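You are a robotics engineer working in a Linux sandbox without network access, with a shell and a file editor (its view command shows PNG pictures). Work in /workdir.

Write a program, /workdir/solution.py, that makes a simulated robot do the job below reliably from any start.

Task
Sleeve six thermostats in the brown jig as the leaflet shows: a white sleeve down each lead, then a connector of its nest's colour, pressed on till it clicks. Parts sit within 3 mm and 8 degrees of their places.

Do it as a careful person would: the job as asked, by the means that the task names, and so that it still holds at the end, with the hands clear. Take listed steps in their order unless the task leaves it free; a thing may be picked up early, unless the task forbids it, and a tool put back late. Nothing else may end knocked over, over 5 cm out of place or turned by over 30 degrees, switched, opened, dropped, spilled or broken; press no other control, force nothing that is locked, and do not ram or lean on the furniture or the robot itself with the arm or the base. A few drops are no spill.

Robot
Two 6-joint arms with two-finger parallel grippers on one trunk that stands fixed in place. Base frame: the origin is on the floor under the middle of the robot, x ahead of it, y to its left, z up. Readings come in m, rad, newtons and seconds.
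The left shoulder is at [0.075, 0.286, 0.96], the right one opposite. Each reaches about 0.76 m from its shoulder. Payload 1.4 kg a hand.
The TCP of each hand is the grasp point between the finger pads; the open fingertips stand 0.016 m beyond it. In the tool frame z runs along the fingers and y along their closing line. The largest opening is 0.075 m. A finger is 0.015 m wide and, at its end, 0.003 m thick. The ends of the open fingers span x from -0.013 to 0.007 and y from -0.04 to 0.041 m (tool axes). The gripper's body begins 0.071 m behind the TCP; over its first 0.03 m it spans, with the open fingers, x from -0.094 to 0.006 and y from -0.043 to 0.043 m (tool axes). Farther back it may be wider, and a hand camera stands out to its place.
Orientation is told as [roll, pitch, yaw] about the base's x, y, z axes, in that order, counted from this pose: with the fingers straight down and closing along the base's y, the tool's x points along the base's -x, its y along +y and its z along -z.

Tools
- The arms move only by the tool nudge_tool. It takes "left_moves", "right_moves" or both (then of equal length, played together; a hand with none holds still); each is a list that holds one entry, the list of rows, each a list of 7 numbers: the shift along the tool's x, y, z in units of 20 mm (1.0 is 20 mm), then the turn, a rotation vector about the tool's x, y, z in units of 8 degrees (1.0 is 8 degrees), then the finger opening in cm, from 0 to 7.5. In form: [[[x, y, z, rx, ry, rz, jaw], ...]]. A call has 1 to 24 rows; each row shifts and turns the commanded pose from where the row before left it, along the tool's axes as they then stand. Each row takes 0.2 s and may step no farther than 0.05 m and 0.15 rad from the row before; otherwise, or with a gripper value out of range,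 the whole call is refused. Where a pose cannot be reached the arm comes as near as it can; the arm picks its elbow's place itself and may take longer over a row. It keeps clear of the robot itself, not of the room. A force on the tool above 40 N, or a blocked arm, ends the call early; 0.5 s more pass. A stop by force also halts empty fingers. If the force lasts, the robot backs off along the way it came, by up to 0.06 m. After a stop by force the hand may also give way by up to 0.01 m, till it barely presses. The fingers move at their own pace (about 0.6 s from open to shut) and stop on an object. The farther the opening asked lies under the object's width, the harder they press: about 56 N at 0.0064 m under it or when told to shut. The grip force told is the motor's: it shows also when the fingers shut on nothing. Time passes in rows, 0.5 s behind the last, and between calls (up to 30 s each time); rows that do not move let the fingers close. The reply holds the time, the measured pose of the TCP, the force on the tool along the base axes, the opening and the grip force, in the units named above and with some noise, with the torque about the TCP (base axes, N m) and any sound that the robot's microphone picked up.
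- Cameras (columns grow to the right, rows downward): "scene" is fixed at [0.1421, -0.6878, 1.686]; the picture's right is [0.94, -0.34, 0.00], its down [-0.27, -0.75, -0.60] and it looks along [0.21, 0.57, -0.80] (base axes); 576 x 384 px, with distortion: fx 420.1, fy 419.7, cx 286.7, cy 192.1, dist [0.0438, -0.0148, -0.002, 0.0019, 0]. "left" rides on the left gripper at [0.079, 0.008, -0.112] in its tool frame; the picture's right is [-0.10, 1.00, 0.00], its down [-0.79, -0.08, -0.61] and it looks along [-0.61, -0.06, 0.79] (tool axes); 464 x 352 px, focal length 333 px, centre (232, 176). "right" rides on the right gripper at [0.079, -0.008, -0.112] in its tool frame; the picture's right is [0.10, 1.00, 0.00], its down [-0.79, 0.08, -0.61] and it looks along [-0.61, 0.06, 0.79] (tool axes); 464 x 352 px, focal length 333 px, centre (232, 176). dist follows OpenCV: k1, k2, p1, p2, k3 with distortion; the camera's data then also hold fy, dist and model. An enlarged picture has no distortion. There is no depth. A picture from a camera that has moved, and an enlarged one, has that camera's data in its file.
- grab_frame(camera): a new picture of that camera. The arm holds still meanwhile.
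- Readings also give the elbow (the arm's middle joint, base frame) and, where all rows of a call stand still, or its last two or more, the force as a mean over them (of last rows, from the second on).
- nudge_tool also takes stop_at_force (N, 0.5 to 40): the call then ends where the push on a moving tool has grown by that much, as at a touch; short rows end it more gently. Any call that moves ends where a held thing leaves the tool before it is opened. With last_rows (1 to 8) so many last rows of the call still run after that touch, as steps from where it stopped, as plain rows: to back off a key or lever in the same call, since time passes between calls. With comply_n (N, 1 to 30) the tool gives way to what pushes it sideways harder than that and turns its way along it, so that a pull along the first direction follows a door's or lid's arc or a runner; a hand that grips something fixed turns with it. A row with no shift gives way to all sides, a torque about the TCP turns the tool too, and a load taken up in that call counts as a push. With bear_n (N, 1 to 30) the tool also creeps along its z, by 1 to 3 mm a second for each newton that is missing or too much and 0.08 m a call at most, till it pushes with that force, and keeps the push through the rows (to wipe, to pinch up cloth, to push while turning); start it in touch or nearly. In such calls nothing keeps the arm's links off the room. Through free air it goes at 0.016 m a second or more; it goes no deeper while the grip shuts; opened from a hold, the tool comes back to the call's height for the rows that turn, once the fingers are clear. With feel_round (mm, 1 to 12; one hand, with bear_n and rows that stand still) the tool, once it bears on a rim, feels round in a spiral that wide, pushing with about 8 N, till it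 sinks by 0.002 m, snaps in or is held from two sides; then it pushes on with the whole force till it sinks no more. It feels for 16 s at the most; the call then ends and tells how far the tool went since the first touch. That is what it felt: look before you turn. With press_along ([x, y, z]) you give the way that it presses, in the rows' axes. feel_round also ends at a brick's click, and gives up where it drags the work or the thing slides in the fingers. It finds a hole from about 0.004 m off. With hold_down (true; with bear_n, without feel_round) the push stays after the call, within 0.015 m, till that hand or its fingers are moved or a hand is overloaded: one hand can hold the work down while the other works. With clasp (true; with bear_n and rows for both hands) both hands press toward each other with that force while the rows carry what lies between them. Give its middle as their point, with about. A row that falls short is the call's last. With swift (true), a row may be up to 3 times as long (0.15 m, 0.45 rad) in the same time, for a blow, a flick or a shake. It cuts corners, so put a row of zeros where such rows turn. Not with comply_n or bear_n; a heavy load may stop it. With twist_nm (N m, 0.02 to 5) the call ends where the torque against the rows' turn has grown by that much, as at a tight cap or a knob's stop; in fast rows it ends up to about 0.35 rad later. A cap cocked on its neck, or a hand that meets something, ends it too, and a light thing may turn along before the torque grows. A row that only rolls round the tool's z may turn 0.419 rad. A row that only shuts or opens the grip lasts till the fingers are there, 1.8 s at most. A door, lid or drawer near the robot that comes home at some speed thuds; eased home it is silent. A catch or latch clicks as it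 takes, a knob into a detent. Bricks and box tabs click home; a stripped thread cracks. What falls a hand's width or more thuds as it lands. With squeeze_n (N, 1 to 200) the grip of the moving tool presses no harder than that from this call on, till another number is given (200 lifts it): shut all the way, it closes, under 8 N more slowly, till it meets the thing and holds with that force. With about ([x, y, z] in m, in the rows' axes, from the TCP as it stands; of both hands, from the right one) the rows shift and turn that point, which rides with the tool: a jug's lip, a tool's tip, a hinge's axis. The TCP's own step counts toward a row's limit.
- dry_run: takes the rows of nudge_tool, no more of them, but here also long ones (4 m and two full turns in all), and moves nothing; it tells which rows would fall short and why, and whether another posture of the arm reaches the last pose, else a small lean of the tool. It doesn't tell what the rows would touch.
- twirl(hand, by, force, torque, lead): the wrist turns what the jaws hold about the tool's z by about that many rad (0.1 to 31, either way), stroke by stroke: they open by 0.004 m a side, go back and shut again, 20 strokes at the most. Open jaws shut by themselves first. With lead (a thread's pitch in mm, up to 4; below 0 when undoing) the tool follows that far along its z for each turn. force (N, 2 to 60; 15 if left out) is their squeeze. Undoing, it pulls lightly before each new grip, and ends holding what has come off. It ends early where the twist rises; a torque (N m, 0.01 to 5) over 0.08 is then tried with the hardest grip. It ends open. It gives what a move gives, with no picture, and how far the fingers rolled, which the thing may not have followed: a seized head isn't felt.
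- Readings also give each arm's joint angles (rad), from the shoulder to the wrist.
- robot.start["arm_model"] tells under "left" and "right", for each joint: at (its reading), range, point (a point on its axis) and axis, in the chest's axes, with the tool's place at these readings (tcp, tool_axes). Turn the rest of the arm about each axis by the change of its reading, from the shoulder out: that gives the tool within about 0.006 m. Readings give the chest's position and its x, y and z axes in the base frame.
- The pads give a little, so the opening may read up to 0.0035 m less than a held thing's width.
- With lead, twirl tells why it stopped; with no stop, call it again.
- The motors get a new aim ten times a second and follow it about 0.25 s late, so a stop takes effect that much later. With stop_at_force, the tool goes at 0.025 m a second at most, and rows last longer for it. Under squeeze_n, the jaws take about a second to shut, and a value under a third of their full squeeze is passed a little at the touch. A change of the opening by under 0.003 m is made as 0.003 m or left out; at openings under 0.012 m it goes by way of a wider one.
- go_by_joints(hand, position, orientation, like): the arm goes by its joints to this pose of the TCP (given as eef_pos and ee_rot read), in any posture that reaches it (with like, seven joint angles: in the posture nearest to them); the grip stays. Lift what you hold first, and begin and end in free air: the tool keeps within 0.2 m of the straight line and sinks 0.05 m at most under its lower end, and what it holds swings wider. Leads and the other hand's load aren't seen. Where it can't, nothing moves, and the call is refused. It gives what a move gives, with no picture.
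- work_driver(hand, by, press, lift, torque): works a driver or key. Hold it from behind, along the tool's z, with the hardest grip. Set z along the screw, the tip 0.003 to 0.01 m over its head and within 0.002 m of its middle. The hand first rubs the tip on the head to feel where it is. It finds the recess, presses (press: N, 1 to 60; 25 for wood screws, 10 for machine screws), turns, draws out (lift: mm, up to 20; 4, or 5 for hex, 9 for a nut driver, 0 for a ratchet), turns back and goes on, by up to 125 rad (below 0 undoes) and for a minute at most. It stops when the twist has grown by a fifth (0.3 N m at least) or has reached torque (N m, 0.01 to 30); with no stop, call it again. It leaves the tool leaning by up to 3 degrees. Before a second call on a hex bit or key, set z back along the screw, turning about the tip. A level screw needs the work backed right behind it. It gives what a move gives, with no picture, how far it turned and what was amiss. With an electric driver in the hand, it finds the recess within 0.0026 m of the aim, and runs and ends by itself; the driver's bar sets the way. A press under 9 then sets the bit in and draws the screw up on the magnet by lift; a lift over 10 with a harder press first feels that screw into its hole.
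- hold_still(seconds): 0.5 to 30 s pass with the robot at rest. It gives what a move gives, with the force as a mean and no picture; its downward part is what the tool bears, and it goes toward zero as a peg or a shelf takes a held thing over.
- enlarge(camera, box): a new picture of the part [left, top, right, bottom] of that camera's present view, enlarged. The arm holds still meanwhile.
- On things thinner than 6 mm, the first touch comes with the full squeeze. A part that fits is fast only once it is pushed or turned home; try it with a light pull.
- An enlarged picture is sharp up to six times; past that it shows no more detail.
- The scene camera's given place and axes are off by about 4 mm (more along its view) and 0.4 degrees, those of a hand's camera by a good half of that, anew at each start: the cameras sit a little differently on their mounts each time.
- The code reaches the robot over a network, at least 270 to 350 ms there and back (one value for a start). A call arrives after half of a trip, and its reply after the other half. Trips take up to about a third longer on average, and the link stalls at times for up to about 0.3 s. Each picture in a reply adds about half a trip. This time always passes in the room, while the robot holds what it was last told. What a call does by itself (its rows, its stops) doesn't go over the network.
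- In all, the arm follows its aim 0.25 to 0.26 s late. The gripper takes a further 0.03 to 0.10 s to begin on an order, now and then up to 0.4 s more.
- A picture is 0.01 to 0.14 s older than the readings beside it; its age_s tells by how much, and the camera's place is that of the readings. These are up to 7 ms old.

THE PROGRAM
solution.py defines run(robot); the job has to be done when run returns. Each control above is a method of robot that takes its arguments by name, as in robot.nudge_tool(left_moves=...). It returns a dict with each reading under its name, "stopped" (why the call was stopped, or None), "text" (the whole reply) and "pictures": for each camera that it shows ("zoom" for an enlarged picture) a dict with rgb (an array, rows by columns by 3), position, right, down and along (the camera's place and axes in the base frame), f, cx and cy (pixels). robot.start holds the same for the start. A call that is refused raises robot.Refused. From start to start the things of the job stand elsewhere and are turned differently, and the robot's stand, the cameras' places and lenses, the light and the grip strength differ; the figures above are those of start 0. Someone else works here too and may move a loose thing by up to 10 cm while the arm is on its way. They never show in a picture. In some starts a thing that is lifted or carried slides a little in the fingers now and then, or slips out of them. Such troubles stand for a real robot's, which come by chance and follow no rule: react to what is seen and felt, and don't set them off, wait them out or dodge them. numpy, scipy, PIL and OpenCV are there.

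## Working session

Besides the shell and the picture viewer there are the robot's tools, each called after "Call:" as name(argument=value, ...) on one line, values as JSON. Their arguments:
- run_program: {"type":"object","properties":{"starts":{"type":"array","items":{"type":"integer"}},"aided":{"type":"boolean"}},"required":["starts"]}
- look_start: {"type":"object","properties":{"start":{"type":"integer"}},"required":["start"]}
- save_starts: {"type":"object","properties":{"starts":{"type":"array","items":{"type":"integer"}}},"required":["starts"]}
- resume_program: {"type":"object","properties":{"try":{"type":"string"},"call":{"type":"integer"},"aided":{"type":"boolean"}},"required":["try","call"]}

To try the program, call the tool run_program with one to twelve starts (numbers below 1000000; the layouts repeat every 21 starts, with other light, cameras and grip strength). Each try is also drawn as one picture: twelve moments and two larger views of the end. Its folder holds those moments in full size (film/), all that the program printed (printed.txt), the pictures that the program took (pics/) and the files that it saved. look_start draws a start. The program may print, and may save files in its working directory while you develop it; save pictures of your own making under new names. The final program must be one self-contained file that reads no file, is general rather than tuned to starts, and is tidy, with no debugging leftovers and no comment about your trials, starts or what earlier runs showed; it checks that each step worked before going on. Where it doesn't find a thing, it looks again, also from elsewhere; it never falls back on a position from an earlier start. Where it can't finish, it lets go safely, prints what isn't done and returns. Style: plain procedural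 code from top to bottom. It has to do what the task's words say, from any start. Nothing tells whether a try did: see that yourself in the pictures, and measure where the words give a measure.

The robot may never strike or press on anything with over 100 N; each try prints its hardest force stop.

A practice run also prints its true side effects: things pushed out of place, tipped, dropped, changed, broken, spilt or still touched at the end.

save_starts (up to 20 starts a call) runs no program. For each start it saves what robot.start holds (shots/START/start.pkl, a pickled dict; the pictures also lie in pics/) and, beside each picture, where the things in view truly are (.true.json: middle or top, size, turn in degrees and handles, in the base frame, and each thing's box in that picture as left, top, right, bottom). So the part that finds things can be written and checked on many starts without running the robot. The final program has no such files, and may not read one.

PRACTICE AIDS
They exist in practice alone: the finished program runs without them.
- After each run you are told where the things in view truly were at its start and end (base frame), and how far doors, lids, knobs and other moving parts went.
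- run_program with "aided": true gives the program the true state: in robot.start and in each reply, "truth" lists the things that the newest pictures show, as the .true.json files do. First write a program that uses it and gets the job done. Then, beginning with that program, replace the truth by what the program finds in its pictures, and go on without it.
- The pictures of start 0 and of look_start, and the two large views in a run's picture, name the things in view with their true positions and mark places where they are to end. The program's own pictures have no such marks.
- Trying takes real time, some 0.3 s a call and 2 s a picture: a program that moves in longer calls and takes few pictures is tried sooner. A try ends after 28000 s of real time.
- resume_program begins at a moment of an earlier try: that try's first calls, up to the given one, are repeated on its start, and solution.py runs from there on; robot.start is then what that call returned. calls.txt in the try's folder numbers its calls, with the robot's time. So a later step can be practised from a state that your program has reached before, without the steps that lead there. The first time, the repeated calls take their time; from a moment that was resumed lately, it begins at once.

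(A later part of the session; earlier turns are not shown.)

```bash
sub(P,"def measure_over(",None,'''def line_up(arm, part, grip, above):
    """Look at a part from just before the grasp and bring the fingers exactly round it."""
    kind = part["kind"]
    for _ in range(3):
        before = middle_of(part)
        shows = in_picture(camera_of(arm), project(camera_of(arm), before), 25)
        if kind != "sleeve" and shows and (kind == "connector" or stands(part)):
            view = look_closely(arm, before, 0.075)
            frame, quality, margin = fit_either_way([view], part, ON_LEVEL, 5 * MM)
            along = 0 if stands(part) else 2
            if frame[1][:, along] @ part["frame"][1][:, along] < 0 and not (kind == "connector" and stands(part)):
                frame = frame if margin > 0.03 else reversed_frame(dict(part, frame=frame))
            turned = frame[1][:, along] @ part["frame"][1][:, along] < np.cos(20 * DEG)
        else:
            spot, axis = placed(part["frame"], local(part["frame"], tool_for(part["frame"], grip)[0])[2] * UP), part["frame"][1][:, 2]
            view = look_closely(arm, spot, 0.07)
            radius = SLEEVE_RADIUS if kind == "sleeve" else LEAD_RADIUS
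            low, high, quality = find_rod(view, spot - 20 * MM * axis, spot, radius, 7 * MM, 2 * MM)
            frame, turned = (part["frame"][0] + high * across_view(view, spot, axis), part["frame"][1]), False
        log("  line up", view["n"], (middle_of(dict(part, frame=frame)) - before) / MM, quality) #dbg
        if quality < 0.5:
            raise Trouble("the %s is not between the fingers" % kind)
        part["frame"] = frame
        if turned:
            raise Trouble("the %s lies otherwise than was thought" % kind)
        p, axes = tool_for(frame, grip)
        off = norm(flat(p - tool_pose(arm)[0]))
        settle(arm, p + above * UP, axes, 0.8 * MM, tries=3)
        if off < 3.5 * MM:
            return


def take(part, move):
    """Grasp a part and lift it a little."""
    arm, grip, kind = move["arm"], move["grip"], part["kind"]
    arm["jaw"] = move["opening"]
    p, axes = tool_for(part["frame"], grip)
    travel(arm, p + (0 if stands(part) else 14 * MM) * UP, axes)
    line_up(arm, part, grip, 0 if stands(part) else 4 * MM)
    if not stands(part):
        p, axes = tool_for(part["frame"], grip)
        floor = support_under(middle_of(part)) + tip_depth(axes)
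        if lower(arm, np.zeros(3), p, tool_pose(arm)[0][2] - (p[2] if p[2] > floor + 2 * MM else floor - 5 * MM)):
            # What the fingertips have touched tells the true height of the part.
            shift = (tool_pose(arm)[0][2] + 1 * MM - floor) * UP
            log("  touch", shift[2] / MM) #dbg
            part["frame"] = (part["frame"][0] + shift, part["frame"][1])
            ease_off(arm)
            line_up(arm, part, grip, 0.5 * MM)
    set_jaw(arm, 0)
    log("shut", kind, arm["opening"] / MM) #dbg
    if not max(move["width"] - 3.5 * MM, 0.35 * MM) < arm["opening"] < move["width"] + 1.5 * MM:
        set_jaw(arm, move["opening"])
        raise Trouble("the fingers did not close on the %s" % kind)
    arm["width"] = arm["opening"]
    if kind != "sleeve" and in_picture(camera_of(arm), project(camera_of(arm), middle_of(part)), 25):
        frame, quality = fit_part([look_closely(arm, middle_of(part), 0.07)], dict(part, held=True), ON_LEVEL)
        part["frame"] = frame if quality > 0.6 else part["frame"]
    note_grip(arm, part, tool_pose(arm))
    step(arm, 0.025 * UP, pace=0.004)


def let_go(arm, part, frame):
    """Open the fingers, and rise till they are over the part."""
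    arm["load"] = None
    set_jaw(arm, max(arm["width"] + 0.01, 0.016))
    part.update(held=None, frame=frame, examined=None, detail=0)
    part.pop("hole", None)
    top = max(end[2] for rod in rods_of(part) for end in rod[:2]) + 12 * MM
    above = raised(arm, tool_pose(arm), top + min(lowest_point(arm, *tool_pose(arm))[0] - tool_pose(arm)[0][2] + 0.02, 0))
    if above is not None and way_is_free(arm, tool_pose(arm), straight(tool_pose(arm), above, 0.015), ()):
        follow(arm, straight(tool_pose(arm), above, 0.015), 10 * MM)


def set_down(arm, part, frame):
    """Put a held part on the bench in this frame."""
    p, axes = tool_for(frame, part["grip"])
    travel(arm, p + 10 * MM * UP, axes)
    settle(arm, p + 5 * MM * UP, axes, 1.5 * MM, tries=3)
    if lower(arm, part["grip"][0], frame[0], 14 * MM, 2 * MM):
        ease_off(arm)
    let_go(arm, part, frame)
''')
E
cat > src/75_fit.py <<'E'


# ---------------------------------------------------------------- fitting the parts

# How far the joints give under a torque (rad per N m): at their motors, which the readings show, and beyond them.
MOTOR_GIVE = 1 / np.array([350, 350, 350, 13, 13, 13])
HIDDEN_GIVE = np.array([1.2, 1.2, 1.2, 5, 5, 5]) * 1e-3
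ANY_WAY = freedom(5 * MM * np.eye(3), [0.05 * np.eye(3)[0], 0.05 * np.eye(3)[1], 0.2 * UP])


def in_nest(nest, *kinds):
    return [part for part in world["parts"] if part.get("nest") == nest and (part["kind"] in kinds or not kinds)]


def post_watcher(arm, part, nest, skip):
    """Bring the other hand's camera to where it sees the work at a nest from the side.

    Returns that arm, or None if the scene camera has to do. skip says how many good places to pass over.
    """
    watcher, kind, spare = other_arm(arm), part["kind"], [part] + in_nest(nest)
    here = tool_pose(arm)
    poses = [here, (here[0] - dict(thermostat=0.015, sleeve=0.09, connector=0.05)[kind] * UP, here[1]), (here[0] + 0.06 * UP, here[1])]
    if kind == "thermostat":
        spots, elevation = placed(nest_frame(nest), block((-10, 10), (-5, 5), (14,))), 40 * DEG
    else:
        spots, elevation = lead_tip(nest) + np.outer((10, -5, -25), MM * UP), (30 if kind == "sleeve" else 12) * DEG
    watcher["jaw"] = 0.05
    for number, pose in enumerate(watch_poses(watcher, arm, poses, spots, spare, elevation)):
        if number >= 4 * skip + 6:
            break
        if number >= 4 * skip and find_way(watcher, tool_pose(watcher), pose, ()):
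            travel(watcher, *pose)
            return watcher
    park(watcher)
    eye = world["scene"][0]
    apart = abs(unit(flat(spots[0] - eye)) @ across_view(camera_of(arm), spots[0]))
    if apart > 0.4 and clear_sight(eye, spots, spare, np.vstack([balls_of(one, tool_pose(one)) for one in arms.values()])):
        return None
    raise Trouble("no second camera can see the nest")


def measure_thermostat(arm, watcher, part):
    """Find by two cameras where the held thermostat is over the jig."""
    views = [look_closely(who, middle_of(dict(part, frame=carried(tool_pose(arm), part["grip"]))), 0.125) for who in (arm, watcher)]
    located = [not view["arm"] or locate_camera(view, 1 * DEG) for view in views]
    part["frame"] = carried(tool_pose(arm), part["grip"])
    frame, quality = fit_part(views, part, ANY_WAY, 5 * MM)
    for view in views:
        low, high, clear = find_rod(view, placed(frame, 11 * MM * UP), placed(frame, 27 * MM * UP), LEAD_RADIUS, 1.5 * MM, 2 * MM)
        log("    lead", low / MM, high / MM, clear) #dbg
    log("  thermostat", [view["n"] for view in views], located, (frame[0] - part["frame"][0]) / MM, turn_of(frame[1] @ part["frame"][1].T) / DEG, quality) #dbg
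    if quality < 0.55 or not all(located):
        raise Trouble("the thermostat in the hand could not be made out")
    part["frame"] = frame
    note_grip(arm, part, tool_pose(arm))
    return views


def seat(arm, watcher, part, nest):
    """Put the held thermostat into its nest."""
    foot, axes = nest_frame(nest)
    for _ in range(4):
        before = carried(tool_pose(arm), part["grip"])
        measure_thermostat(arm, watcher, part)
        over = foot + 8 * MM * UP
        settle(arm, *tool_for((over, axes), part["grip"]), about=over, tries=4)
        if norm(flat(part["frame"][0] - before[0])) < 1.2 * MM and norm(flat(part["frame"][0] - foot)) < 4 * MM:
            break
    for _ in range(3):
        lower(arm, part["grip"][0], foot, 14 * MM)
        if placed(tool_pose(arm), part["grip"][0])[2] < foot[2] + 1.5 * MM:
            break
        wiggle(arm, foot, 2 * MM, 2.5 * DEG)
    ease_off(arm)
    measure_thermostat(arm, watcher, part)
    off, spin = part["frame"][0] - foot, turn_of(part["frame"][1] @ axes.T)
    log("seated?", off / MM, spin / DEG) #dbg
    if norm(off) > 2.2 * MM or norm(spin) > 6 * DEG:
        raise Trouble("the thermostat did not go into its nest")


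def sight_lead(who, kind, tip, foot):
    """An enlarged picture of a lead's tip, its camera put right by where the lead shows in it."""
    view = look_closely(who, (tip + foot) / 2 - 5 * MM * UP, 0.1)
    top = tip + min(foot[2] - tip[2], 0) * UP - 2 * MM * UP
    sleeve_top = tip - (LEAD_TOP - SLEEVE_FOOT - SLEEVE_LENGTH) * UP
    bottom = top - 30 * MM * UP if kind == "sleeve" else sleeve_top + 1 * MM * UP
    _, aside, clear = find_rod(view, bottom, top, LEAD_RADIUS, 6 * MM, 0.03 * norm(top - bottom))
    view["pose"] = (view["pose"][0] - aside * across_view(view, tip), view["pose"][1])
    below = plain = 0
    if kind == "connector" or foot[2] > tip[2]:
        end, radius = (tip - 0.8 * MM * UP, LEAD_RADIUS) if kind == "sleeve" else (sleeve_top, SLEEVE_RADIUS)
        _, below, plain = find_end(view, (end, turn([np.pi, 0, 0])), radius, 8 * MM, (0.9 * MM, 7 * MM))
        view["pose"] = (view["pose"][0] + (plain > 0.45) * below * UP, view["pose"][1])
    log("    lead", view["n"], aside / MM, clear, "end", below / MM, plain) #dbg
    if clear < 0.45:
        raise Trouble("the lead does not show")
    return view


def measure_over(arm, watcher, part, tip, reach):
    """Find by two cameras where the held sleeve or connector is, as measured from a lead."""
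    frame, kind = carried(tool_pose(arm), part["grip"]), part["kind"]
    axis = frame[1][:, 2]
    radius, length = (SLEEVE_RADIUS, 22 * MM) if kind == "sleeve" else (CONNECTOR_RADIUS, 7 * MM)
    ways, misses, leans, views = [], [], [], []
    for who in (arm, watcher):
        view = sight_lead(who, kind, tip, frame[0])
        side = across_view(view, tip)
        beside, above, quality = find_end(view, frame, radius, min(length, 8 * MM), (reach, 1.5 * reach))
        foot, lean = frame[0] + beside * side + above * axis, 0
        if kind == "sleeve" or who is not arm:
            low, high, clear = find_rod(view, foot + 0.5 * MM * axis, foot + length * axis, radius, 2 * MM, 0.2 * length)
            if clear > 0.5:
                beside, lean = beside + low, (high - low) / length
        log("  over", view["n"], "part", beside / MM, above / MM, lean / DEG, quality) #dbg
        if quality < 0.45:
            raise Trouble("the end of the %s does not show" % kind)
        upward = np.cross(unit(tip - view["pose"][0]), side)
        ways += [side, 0.1 * upward]
        misses += [beside, 0.1 * above * (upward @ axis)]
        leans += [lean * (1 if kind == "sleeve" else ramp(abs(lean), 0.5 * DEG, 4 * DEG)), 0]
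        views.append(view)
    shift = np.linalg.lstsq(ways, misses, rcond=None)[0]
    spin = np.cross(axis, np.linalg.lstsq(ways, leans, rcond=None)[0])
    part["frame"] = (frame[0] + shift, turn(spin) @ frame[1])
    note_grip(arm, part, tool_pose(arm))
    log("  foot", (part["frame"][0] - tip) / MM, part["frame"][1][:2, 2] / DEG) #dbg
    return norm(flat(shift)), views[1]


def upright_over(arm, part, foot):
    """The tool pose near the present one in which the held part stands upright at foot."""
    frame = carried(tool_pose(arm), part["grip"])
    return tool_for((foot, turn(np.cross(frame[1][:, 2], UP)) @ frame[1]), part["grip"])


def start_on_lead(arm, watcher, part, tip, depth):
    """Bring the held part's lower end over a lead's tip and down onto it. Returns the watcher's last picture."""
    over = tip + 4 * MM * UP
    for number in range(4):
        surprise, _ = measure_over(arm, watcher, part, tip, (4 if number else 7) * MM)
        settle(arm, *upright_over(arm, part, over), 0.6 * MM, about=over, tries=4)
        if number and surprise < 1.3 * MM:
            break
    lower(arm, part["grip"][0], tip, placed(tool_pose(arm), part["grip"][0])[2] - tip[2] + depth)
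    _, view = measure_over(arm, watcher, part, tip, 6 * MM)
    off = part["frame"][0] - tip
    if norm(flat(off)) > 2 * MM or off[2] > -(4 if part["kind"] == "sleeve" else 0.5) * MM:
        raise Trouble("the %s did not go onto the lead" % part["kind"])
    return view


def thread(arm, watcher, part, nest):
    """Slide the held sleeve down a lead, as far as the hand can go."""
    tip = lead_tip(nest)
    start_on_lead(arm, watcher, part, tip, 9 * MM)
    p, axes = tool_pose(arm)
    drops = np.linspace(0, part["frame"][0][2] - fitted_frame("sleeve", nest)[0][2] - 4 * MM, 15)
    path = (p - drops[:, None] * UP, np.array([axes] * len(drops)))
    near, far = clearance(dict(arm, load=None), *path, 0.016, [part] + in_nest(nest))
    free = np.cumprod((near > 2 * MM) & (far > 3 * MM) & (joint_room(arm, *path) > 0.03)).sum()
    lower(arm, part["grip"][0], tip, max(drops[free - 1] if free else 0, 12 * MM), 7 * MM)


def give_under_push(arm, point, give):
    """Shift of a point of the hand, and the hand's turn, by which the joints give when it pushes down with one newton."""
    tool = tool_pose(arm)
    basis = error_basis(arm, *tool)[:, :6]
    basis[:3] += np.cross(basis[3:].T, point - tool[0]).T
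    return basis @ (give * -basis[2])


def press(arm, watcher, part, nest, view):
    """Press the held connector down its lead till it is home, keeping it straight as the arm gives. Tells whether it is."""
    tip, side = lead_tip(nest), across_view(view, lead_tip(nest))
    correction = view["pose"][0] - camera_of(watcher)["pose"][0]
    foot, push, sunk, resting = part["frame"][0], 3.0, 0.0, 0
    hidden_before, strayed = give_under_push(arm, foot, HIDDEN_GIVE) * push, np.zeros(3)
    while push < 36 and resting < 2:
        frame = carried(tool_pose(arm), part["grip"])
        more = 4 if arm["force"][2] < 20 else 3
        hidden_now = give_under_push(arm, frame[0], HIDDEN_GIVE) * push - hidden_before
        axis = turn(-hidden_now[3:]) @ frame[1][:, 2]
        ahead = give_under_push(arm, frame[0], MOTOR_GIVE + HIDDEN_GIVE) * more
        if norm(arm["aim"][0] + ahead[:3] - arm["reading"][0]) > 0.088:
            break
        reply = step(arm, ahead[:3] + 0.7 * flat(tip - frame[0] + hidden_now[:3] - strayed) - sunk * UP,
                     ahead[3:] + 0.7 * np.cross(axis, UP), frame[0], pace=0.004, rest=2)
        if reply["stopped"]:
            break
        push += more
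        guess = placed(tool_pose(arm), part["grip"][0]) - give_under_push(arm, foot, HIDDEN_GIVE)[:3] * push + hidden_before[:3]
        guess[2] = foot[2] - 2 * MM
        view = look_closely(watcher, tip - 5 * MM * UP, 0.1)
        view["pose"] = (view["pose"][0] + correction, view["pose"][1])
        beside, above, quality = find_end(view, (guess + strayed, np.eye(3)), CONNECTOR_RADIUS, 6 * MM, (3.5 * MM, 6 * MM))
        if quality < 0.45:
            break
        strayed += beside * side
        sunk, foot = max(foot[2] - guess[2] - above, 0), guess + strayed + above * UP
        resting += foot[2] < tip[2] - CONNECTOR_DEPTH + 1.3 * MM
        log("  press", view["n"], push, (foot - tip) / MM, strayed / MM, quality, arm["force"], norm(arm["aim"][0] - arm["reading"][0]) / MM) #dbg
        if "click" in reply["text"] or norm(flat(foot - tip)) > 7 * MM:
            break
    unloaded = upright_over(arm, part, tip + (foot[2] - tip[2] - 1 * MM) * UP)
    play(arm, straight(arm["aim"], reading_for(arm, *unloaded), 0.008, 0.04), 1)
    settle(arm, *upright_over(arm, part, flat(tip) + placed(tool_pose(arm), part["grip"][0])[2] * UP), 1.2 * MM, tries=3)


def top_shows(watcher, nest, kind):
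    """How far the sleeve's top, or the connector's lower end, is above its place on a lead; None if it does not show."""
    tip = lead_tip(nest)
    if kind == "sleeve":
        view = sight_lead(watcher, "connector", tip, tip)
        _, below, quality = find_end(view, (tip - 0.8 * MM * UP, turn([np.pi, 0, 0])), LEAD_RADIUS, 8 * MM, (0.9 * MM, 9 * MM))
        top = (fitted_frame(kind, nest)[0] + SLEEVE_LENGTH * UP, turn([np.pi, 0, 0]))
        quality = min(quality, find_end(view, top, SLEEVE_RADIUS, 8 * MM, (1 * MM, 1 * MM))[2])
        return below if quality > 0.45 else None
    frame = fitted_frame(kind, nest)
    view = sight_lead(watcher, kind, tip, frame[0])
    _, above, quality = find_end(view, frame, CONNECTOR_RADIUS, 8 * MM, (1.5 * MM, 10 * MM))
    return above if quality > 0.45 else None


def fit(arm, part, nest):
    """Fit a held part at a nest and let it go."""
    kind, failures = part["kind"], 0
    while True:
        goals, rise, _ = fitting_goals(part, [nest])
        if failures:
            goals[2][:] = np.random.default_rng(failures).uniform(0, 0.4 * failures, len(goals[2]))
        move = choose_move(part, goals, rise)
        if move is None:
            raise Trouble("the %s cannot be brought to its nest as it is held" % kind)
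        foot, axes = move["frame"]
        travel(arm, *tool_for((foot + (rise - 2 * MM) * UP, axes), part["grip"]))
        try:
            watcher = post_watcher(arm, part, nest, failures // 2)
            if kind == "thermostat":
                seat(arm, watcher, part, nest)
            elif kind == "sleeve":
                thread(arm, watcher, part, nest)
            else:
                press(arm, watcher, part, nest, start_on_lead(arm, watcher, part, lead_tip(nest), 6 * MM))
            break
        except Trouble as trouble:
            log("TROUBLE in fit:", trouble) #dbg
            failures += 1
            step(arm, max(foot[2] + rise - placed(tool_pose(arm), part["grip"][0])[2], 0) * UP, pace=0.004, rest=1)
            if failures > 4:
                raise
    let_go(arm, part, fitted_frame(kind, nest))
    part["nest"] = nest
    if kind != "thermostat":
        above = top_shows(watcher, nest, kind)
        log("FITTED", kind, nest, above and above / MM) #dbg
        part["home"] = above is not None and above < 2 * MM
E
cat > src/90_job.py <<'E'


# ---------------------------------------------------------------- the job

KINDS = ("thermostat", "sleeve", "connector")


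def open_nests(kind, colour=None):
    """The nests that are ready for a part of this kind, and for a connector, of this colour."""
    return [nest for nest in range(6) if len(in_nest(nest)) == KINDS.index(kind)
            and (kind != "connector" or colour in (None, world["colours"][nest]))]


def nests_for(part):
    if part["kind"] == "connector":
        return [nest for nest in range(6) if world["colours"][nest] == part["colour"] and not in_nest(nest, "connector")]
    return [nest for nest in range(6) if not in_nest(nest, part["kind"])]


def inspect(part, arm=None):
    """Look closely at a part with the hand that is given, or with the one that gets there best."""
    if arm is None:
        costs = [(view_for(one, middle_of(part), [part]) or [99])[0] + 4 * norm(middle_of(part) - one["base"]) for one in arms.values()]
        arm = list(arms.values())[int(np.argmin(costs))]
    if "hole" in part:
        examine_holder(arm, part)
    else:
        examine(arm, part)


def plan_and_take(part, plan):
    """Take a part as plan(sides) chooses, after a fresh look with the hand that does it. Returns the move, or None."""
    if not part.get("examined"):
        inspect(part)
        fresh = part["examined"]
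    else:
        fresh = None
    move = plan(SIDES)
    if move and move["arm"]["side"] != fresh:
        inspect(part, move["arm"])
        move = plan([move["arm"]["side"]])
    if move:
        log("TAKE", part["kind"], part.get("colour"), move["arm"]["side"], "cost", move["cost"], "pitch", pitch_of(tool_for(part["frame"], move["grip"])[1]) / DEG, "grip", local(part["frame"], tool_for(part["frame"], move["grip"])[0]) / MM, move["opening"] / MM) #dbg
        take(part, move)
    return move


def move_aside(part):
    """Move a part to a free place on the bench from which it is easy to fit. Tells whether there was a way to."""
    move = plan_and_take(part, lambda sides: choose_move(part, bench_goals(part, nests_for(part)), 0.02, False, sides))
    if move:
        log("ASIDE", part["kind"], move["frame"][0] * 1000) #dbg
        put_away(move["arm"], part)
    return bool(move)


def put_away(arm, part):
    move = choose_move(part, bench_goals(part, nests_for(part)), 0.02)
    if move is None:
        raise Trouble("the %s cannot be put down as it is held" % part["kind"])
    set_down(arm, part, move["frame"])
    part["moves"] = part.get("moves", 0) + 1


def by_the_jig(part):
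    return box_gap(middle_of(part), *world["supports"][0])


def in_the_way(part):
    """Whether a connector has to be moved before the thermostats stand in the jig."""
    if by_the_jig(part) > 0.14 or part.get("moves") or not nests_for(part):
        return False
    if support_under(middle_of(part)) == JIG_TOP:
        return True
    if not part.get("examined"):
        inspect(part)
    goals, rise, _ = fitting_goals(part, nests_for(part))
    move = when_jig_is_full(choose_move, part, goals, rise)
    return move is None or move["cost"] > 4


def clear_the_jig():
    """Move the connectors that lie on the jig or close by it. Returns those that cannot be taken yet."""
    left = []
    for part in sorted(loose("connector"), key=by_the_jig):
        if any(part is other for other in world["parts"]) and not part.get("harmless"):
            part["fails"] = part.get("fails", 0) + 1
            if part["fails"] > 5:
                left.append(part)
            elif not in_the_way(part):
                part["harmless"] = True
            elif not move_aside(part):
                left.append(part)
            part["fails"] -= 1
    return left


def fit_next(kind):
    """Fit one more part of a kind, or bring one nearer to that. Tells whether there was one to work on."""
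    costs = np.zeros(6)
    if kind == "thermostat":
        for part in clear_the_jig():
            distances = norm(flat(np.array([nest_frame(nest)[0] for nest in range(6)]) - middle_of(part)))
            costs += np.where(distances < 35 * MM, 30, 6 * ramp(-distances, -0.15, -0.05))
    parts = [part for part in loose(kind) if open_nests(kind, part.get("colour")) and part.get("fails", 0) < 6]
    if not parts:
        return False
    part = min(parts, key=lambda one: by_the_jig(one) + 0.3 * one.get("fails", 0) - one.get("moves", 0) * (kind == "thermostat"))
    part["fails"] = part.get("fails", 0) + 1
    goals, rise, nests = fitting_goals(part, open_nests(kind, part.get("colour")), costs)

    def plan(sides):
        move = choose_move(part, goals, rise, True, sides) if part["kind"] == kind else None
        return move if move and move["cost"] < (6 + 2 * part.get("moves", 0) + costs[nests].min() if kind != "sleeve" else 99) else None

    move = plan_and_take(part, plan)
    if move:
        fit(move["arm"], part, nests[move["goal"]])
    elif part["kind"] == kind and "hole" not in part and move_aside(part):
        part["fails"] -= 0.5
    return True


def recover():
    """After a mishap: put down what is held, and get the hands out from among the parts."""
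    for side, arm in arms.items():
        for part in [part for part in world["parts"] if part.get("held") == side]:
            if arm["opening"] < 0.5 * arm["width"]:
                log("LOST", part["kind"], tool_pose(arm)[0] * 1000) #dbg
                forget(part)
                arm["load"] = None
                set_jaw(arm, 0.016)
            else:
                put_away(arm, part)


def search(kind, colours):
    """Look for missing parts, first with the scene camera and then all over the bench with the hands' cameras."""
    def found():
        return any(part.get("fails", 0) < 6 and (kind != "connector" or part["colour"] in colours) for part in loose(kind))

    survey()
    for y in (0, -0.2, 0.2, -0.4, 0.38):
        for x in (-0.13, 0.12, 0.27):
            if found():
                return True
            target = placed(world["jig"], (x, y, TABLE - JIG_TOP))
            choices = [((view_for(arm, target) or [99])[0], side) for side, arm in arms.items()]
            if room_gap((target + 0.02 * UP)[None], world["parts"])[0] > 0 and min(choices)[0] < 99:
                go_and_look(arms[min(choices)[1]], target)
    return found()


def work_through(kind):
    """Fit parts of one kind at all nests that are ready for them."""
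    for _ in range(30):
        nests = open_nests(kind)
        if not nests:
            return
        try:
            recover()
            if not fit_next(kind) and not search(kind, [world["colours"][nest] for nest in nests]):
                return
        except Trouble as trouble:
            log("TROUBLE:", trouble) #dbg
            print("Trying again:", trouble)


def run(robot):
    wake_up(robot)
    find_bench()
    survey()
    for arm in arms.values():
        true_up(arm)
    checkpoint("ready") #dbg
    for kind in KINDS:
        work_through(kind)
        checkpoint(kind) #dbg
    for arm in arms.values():
        park(arm)
E
cat > x1.py <<'E'
import sys
def checkpoint(name):
    dump(name+'.pkl');world['robot'].hold_still(seconds=0.5);log('CHECKPOINT',name)
real_run=run
def guarded(robot,f):
    np.set_printoptions(linewidth=250,suppress=True,precision=2)
    out=sys.stdout;sys.stdout=open('log.txt','w')
    try:f()
    except Exception:
        traceback.print_exc(file=sys.stdout);print('EXC',traceback.format_exc().splitlines()[-1],file=out)
    sys.stdout.flush()
    t=open('log.txt').read()
    print('cpu %.0f'%time.process_time(),'nests',[len(in_nest(n)) for n in range(6)],'home',sum(bool(p.get('home')) for p in world['parts']),'troubles',t.count('TROUBLE'),'lost',t.count('LOST'),'aside',t.count('ASIDE'),file=out)
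    dump('end.pkl')
def run(robot):
    pickle.dump(robot.start,open('start.pkl','wb'))
    guarded(robot,lambda:real_run(Wrap(robot,robot.start)))
E
python3 build.py x0.py x1.py && cat > b2.py <<'E'
# offline planning check on a saved state
import sys
exec(open('/workdir/dv.py').read())
for run in sys.argv[1:]:
    w,a=pickle.load(open(f'runs/{run}/state.pkl','rb'));world.clear();world.update(w);arms.update(a)
    for p in loose('thermostat','connector','sleeve'):
        t=time.time()
        nests=nests_for(p);goals,rise,nn=fitting_goals(p,nests)
        if p['kind']=='thermostat':m=choose_move(p,goals,rise)
        elif p['kind']=='sleeve':
            keep_=world['parts'];world['parts']=loose('sleeve')+[dict(kind='thermostat',frame=nest_frame(n),nest=n) for n in range(6)];m=choose_move(p,goals,rise);world['parts']=keep_
        else:m=when_jig_is_full(choose_move,p,goals,rise)
        t1=time.time();m2=None
        if (not m or m['cost']>4) and p['kind']!='sleeve':g=bench_goals(p,nests);m2=choose_move(p,g,0.02,False)
        print(run[4:],p['kind'][:4],(local(world['jig'],middle_of(p))*1000).round(),m and '%s %.1f'%(m['arm']['side'],m['cost']),'| aside',m2 and '%s %.1f (onward %.1f) w%.0f'%(m2['arm']['side'],m2['cost'],g[2][m2['goal']],m2['width']*1000),'t %.1f %.1f'%(t1-t,time.time()-t1))
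E
python3 build.py core; python3 b2.py 025_start6 025_start1; python3 build.py x0.py x1.py
```

```text
start6 slee [  52. -216.   23.] right 0.1 | aside None t 0.1 0.0
start6 slee [  52. -258.   23.] right 0.1 | aside None t 0.1 0.0
start6 slee [  52. -300.   23.] right 0.1 | aside None t 0.1 0.0
start6 slee [  96. -216.   23.] right 0.1 | aside None t 0.1 0.0
start6 slee [  96. -258.   23.] right 0.1 | aside None t 0.1 0.0
start6 slee [  96. -300.   23.] right 0.1 | aside None t 0.1 0.0
start6 conn [-108.  -79.  -10.] None | aside right 0.6 (onward 0.1) w9 t 0.2 0.7
start6 conn [ 147. -322.  -10.] right 0.6 | aside None t 0.0 0.0
start6 conn [ -68. -311.  -10.] right 2.0 | aside None t 0.5 0.0
start6 ther [133.  61.  -7.] right 0.1 | aside None t 0.0 0.0
start6 conn [  85. -175.  -10.] right 1.0 | aside None t 0.1 0.0
start6 conn [-51.  13. -10.] None | aside right 1.2 (onward 0.1) w9 t 0.2 1.0
start6 ther [-227.  134.   -7.] right 0.1 | aside None t 0.0 0.0
start6 conn [ 23. 465. -10.] None | aside None t 0.1 0.5
start6 conn [ 30. 455. -10.] None | aside None t 0.1 0.6
start6 ther [183. 266.  -7.] right 3.5 | aside None t 0.0 0.0
start6 ther [230. 309.  -7.] right 4.5 | aside right 3.2 (onward 0.3) w2 t 0.0 1.8
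start6 ther [-206.  375.   -7.] right 0.1 | aside None t 0.0 0.0
start6 conn [ 61. -42. -10.] right 0.0 | aside None t 0.0 0.0
start1 slee [  52. -212.   23.] right 0.1 | aside None t 0.1 0.0
start1 slee [  52. -254.   23.] right 0.1 | aside None t 0.1 0.0
start1 slee [  52. -296.   23.] right 0.1 | aside None t 0.1 0.0
start1 slee [  96. -212.   23.] right 0.1 | aside None t 0.1 0.0
start1 slee [  96. -254.   23.] right 0.1 | aside None t 0.1 0.0
start1 slee [  96. -296.   23.] right 0.1 | aside None t 0.1 0.0
start1 conn [ -64. -393.  -10.] right 0.7 | aside None t 0.0 0.0
start1 ther [  53. -100.   -7.] right 0.1 | aside None t 0.0 0.0
start1 conn [ -0. -63.   4.] None | aside right 0.4 (onward 0.1) w9 t 0.0 0.6
start1 conn [ -23. -185.  -10.] None | aside None t 0.1 1.3
start1 conn [-89.  -6. -10.] left 2.8 | aside None t 0.7 0.0
start1 conn [ 77. -33. -10.] None | aside right 1.5 (onward 0.2) w9 t 0.0 0.7
start1 ther [104.  10.  -7.] right 0.3 | aside None t 0.0 0.0
start1 ther [ 71. 158.  -7.] left 2.1 | aside None t 0.0 0.0
start1 ther [143. 180.  -7.] left 0.7 | aside None t 0.1 0.0
start1 ther [292. 231.  -7.] None | aside left 4.8 (onward 0.5) w2 t 0.0 1.4
start1 ther [ 98. 237.  -7.] left 0.1 | aside None t 0.0 0.0
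```

```bash
cd /workdir && ls && wc -l src/*.py && cat build.py x0.py x1.py
```

```text
a1.py
a2.py
a3.py
a4.py
a5.py
a6.py
b1.py
b2.py
base.py
build.py
cam.py
core.py
dv.py
e1.py
e2.py
e3.py
e4.py
e5.py
e6.py
kin.py
lib0.py
mont.py
pics
runs
sh.py
shots
solution.py
src
start0
t1.py
t2.py
t3.py
t4.py
t5.py
t6.py
t7.py
t8.py
t9.py
x0.py
x1.py
    37 src/00_head.py
    57 src/10_geom.py
    68 src/20_kin.py
   103 src/25_room.py
   224 src/30_move.py
   173 src/40_see.py
   169 src/50_bench.py
   204 src/60_parts.py
   251 src/62_survey.py
   269 src/65_plan.py
   165 src/70_handle.py
   258 src/75_fit.py
    91 src/80_start.py
   180 src/90_job.py
  2249 total
import sys,glob,re
final='final' in sys.argv
extra=[a for a in sys.argv[1:] if a.endswith('.py')]
files=sorted(glob.glob('/workdir/src/*.py'))
txt=''.join(open(f).read() for f in files)
if final: txt=''.join(l for l in txt.splitlines(True) if not l.rstrip().endswith('#dbg'))
open('/workdir/core.py','w').write(txt)
for e in extra: txt+='\n\n'+open(e).read()
if 'core' not in sys.argv: open('/workdir/solution.py','w').write(txt)
compile(txt,'solution.py','exec')
def setup(robot):
    np.set_printoptions(linewidth=250,suppress=True,precision=2)
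    world.update(robot=robot,boxes=[((np.zeros(3),np.eye(3)),(-0.15,-0.43,0.78),(0.165,0.43,0.895))],parts=[])
    for side in SIDES: arms[side]=new_arm(side,robot.start)
    take_readings(robot.start)
    for a in arms.values():a['aim']=a['reading']
    v=new_view(robot.start['pictures']['scene'],np.ones(3));world['scene']=v['pose'];world['white']=white_balance(v['rgb'])
    for a in arms.values():
        a['white']=white_balance(robot.start['pictures'][a['side']]['rgb'])
        travel(a,*pose_at(a,[0,-0.1,1.3,0.7,0,0]));calibrate_camera(a)
        park(a)
    v=look(None);x=find_jig(v)
    world['jig']=level_frame(x,JIG_TOP)
    v=look(None,world['jig'][0],2.5);x,q=fit_level(v,JIG_EDGES,x,JIG_TOP,(8,4,2,2));log('jig',x*1000,q)
    world['jig']=level_frame(x,JIG_TOP);world['colours']=[COLOURS[i] for i in dot_colours(v).argmax(1)]
    v=look(None,placed(world['jig'],(0,-0.2,0)),2);h=find_holder(v)
    world['holder']=level_frame(h,HOLDER_TOP)
    v=look(None,world['holder'][0],4);h,q=fit_level(v,HOLDER_EDGES,h,HOLDER_TOP,(8,4,2,2));world['holder']=level_frame(h,HOLDER_TOP)
    world['boxes']+=[(world['jig'],(-0.032,-0.156,-0.02),(0.024,0.156,0)),(world['holder'],(-0.084,-0.062,-0.02),(0.084,0.062,0.0)),((placed(world['jig'],(0.17,0,-0.014)),world['jig'][1]@turn(np.array([0,0.52,0]))),(0,-0.25,0),(0.3,0.9,0.31))]
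    rng=np.random.default_rng(1)
    for a in arms.values():
        n=0
        for k in range(3000):
            R=tool_axes(rng.uniform(-2.5,2.5),rng.uniform(-0.2,0.9));T=placed(world['jig'],(0,rng.uniform(-0.1,0.1),0))
            d=R@a['mount'][1]@unit(np.array([rng.uniform(-0.2,0.2),-0.27,1]));p=T-d*rng.uniform(0.2,0.32)-R@a['mount'][0]
            if joint_room(a,p,R)<0.1 or lowest_point(a,p,R)[0]<0.865 or min(clearance(a,p,R,0.075))[0]<0.02:continue
            try:travel(a,p,R)
            except Trouble as e:log(e);continue
            v=look(a);ok=locate_camera(v,7*DEG if n==0 else 3*DEG)
            n+=1
            if n==3:break
        park(a)
def dump(name):
    pickle.dump(({k:v for k,v in world.items() if k!='robot'},arms),open(name,'wb'))
class Wrap:
    def __init__(s,robot,start): s.r=robot;s.start=start;s.n=0
    def __getattr__(s,k):
        f=getattr(s.r,k)
        if k=='Refused':return f
        def g(**kw):
            r=f(**kw);s.last=r
            odd=[l[:200] for l in r['text'].splitlines() if not l.startswith(('left_','right_','chest','truth','clock','left j','right j','taken')) and 'of its own' not in l]
            if odd:log('   TEXT',k,odd)
            return r
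        return g
def restore(robot,name,start):
    np.set_printoptions(linewidth=250,suppress=True,precision=2)
    w,a=pickle.load(open(name,'rb'));world.update(w);arms.update(a)
    for q in arms.values():q.setdefault('parked',False);q['parking']=False
    world['robot']=Wrap(robot,pickle.load(open(start,'rb')));take_readings(robot.start)
def seen(name=''):
    return [t for t in world['robot'].last.get('truth',[]) if name in t['name']]
def view_pose(a,T,dist,yaw,pitch,up=0.0):
    R=tool_axes(yaw,pitch);d=R@a['mount'][1]@unit(np.array([0,-up,1]));return T-d*dist-R@a['mount'][0],R
def show(name=''):
    log(*['\n   %s %s yaw %s tilt %s z %s'%(t['name'][-12:],t['centre'],t['yaw'],t['tilt'],t['foot_top_z']) for t in seen(name)])

def parts5():
    o=np.array([-0.0045,-0.001,0]);P=[]
    for x,y,yaw in ((0.478,0.196,160),(0.632,0.037,178),(0.585,0.182,124),(0.432,-0.044,-168),(0.692,0.234,-1),(0.402,0.019,-120)):
        P.append(dict(kind='thermostat',colour='yellow',frame=(np.array([x,y,0.74])+o,yawed(yaw*DEG))))
    for h in HOLDER_SLEEVES:P.append(dict(kind='sleeve',frame=(placed(world['holder'],h-16*MM*UP),np.eye(3))))
    for c,p,yaw in (('red',(0.486,-0.074,0.753),-153),('blue',(0.369,-0.328,0.745),162),('yellow',(0.508,-0.117,0.759),48),('blue',(0.503,-0.274,0.745),178),('red',(0.373,-0.223,0.745),-81),('yellow',(0.423,-0.244,0.745),-45)):
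        R=yawed(yaw*DEG)@turn(np.array([0,np.pi/2,0]));P.append(dict(kind='connector',colour=c,frame=(np.array(p)+o-0.013*R[:,2],R)))
    world['parts']=P;return P
def say(r,a):
    log(r['stopped'],'tcp',tool_pose(a)[0]*1000,'F',a['force'],'open',a['opening']*1000,r[a['side']+'_gripper_force'],'lag',(a['aim'][0]-a['reading'][0])*1000,[l[:300] for l in r['text'].splitlines() if not l.startswith(('left_','right_','chest','clock','truth','left j','right j','taken')) and 'of its own' not in l])

def near(name,p,d=0.04):
    T=world['robot'].grab_frame(camera='scene').get('truth',[])
    log(*['%s %s yaw %s tilt %s z %s'%(t['name'][-12:],t['centre'],t['yaw'],t['tilt'],t['foot_top_z']) for t in T if name in t['name'] and norm(flat(np.array(t['centre'])-p))<d])
import sys
def checkpoint(name):
    dump(name+'.pkl');world['robot'].hold_still(seconds=0.5);log('CHECKPOINT',name)
real_run=run
def guarded(robot,f):
    np.set_printoptions(linewidth=250,suppress=True,precision=2)
    out=sys.stdout;sys.stdout=open('log.txt','w')
    try:f()
    except Exception:
        traceback.print_exc(file=sys.stdout);print('EXC',traceback.format_exc().splitlines()[-1],file=out)
    sys.stdout.flush()
    t=open('log.txt').read()
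    print('cpu %.0f'%time.process_time(),'nests',[len(in_nest(n)) for n in range(6)],'home',sum(bool(p.get('home')) for p in world['parts']),'troubles',t.count('TROUBLE'),'lost',t.count('LOST'),'aside',t.count('ASIDE'),file=out)
    dump('end.pkl')
def run(robot):
    pickle.dump(robot.start,open('start.pkl','wb'))
    guarded(robot,lambda:real_run(Wrap(robot,robot.start)))
```

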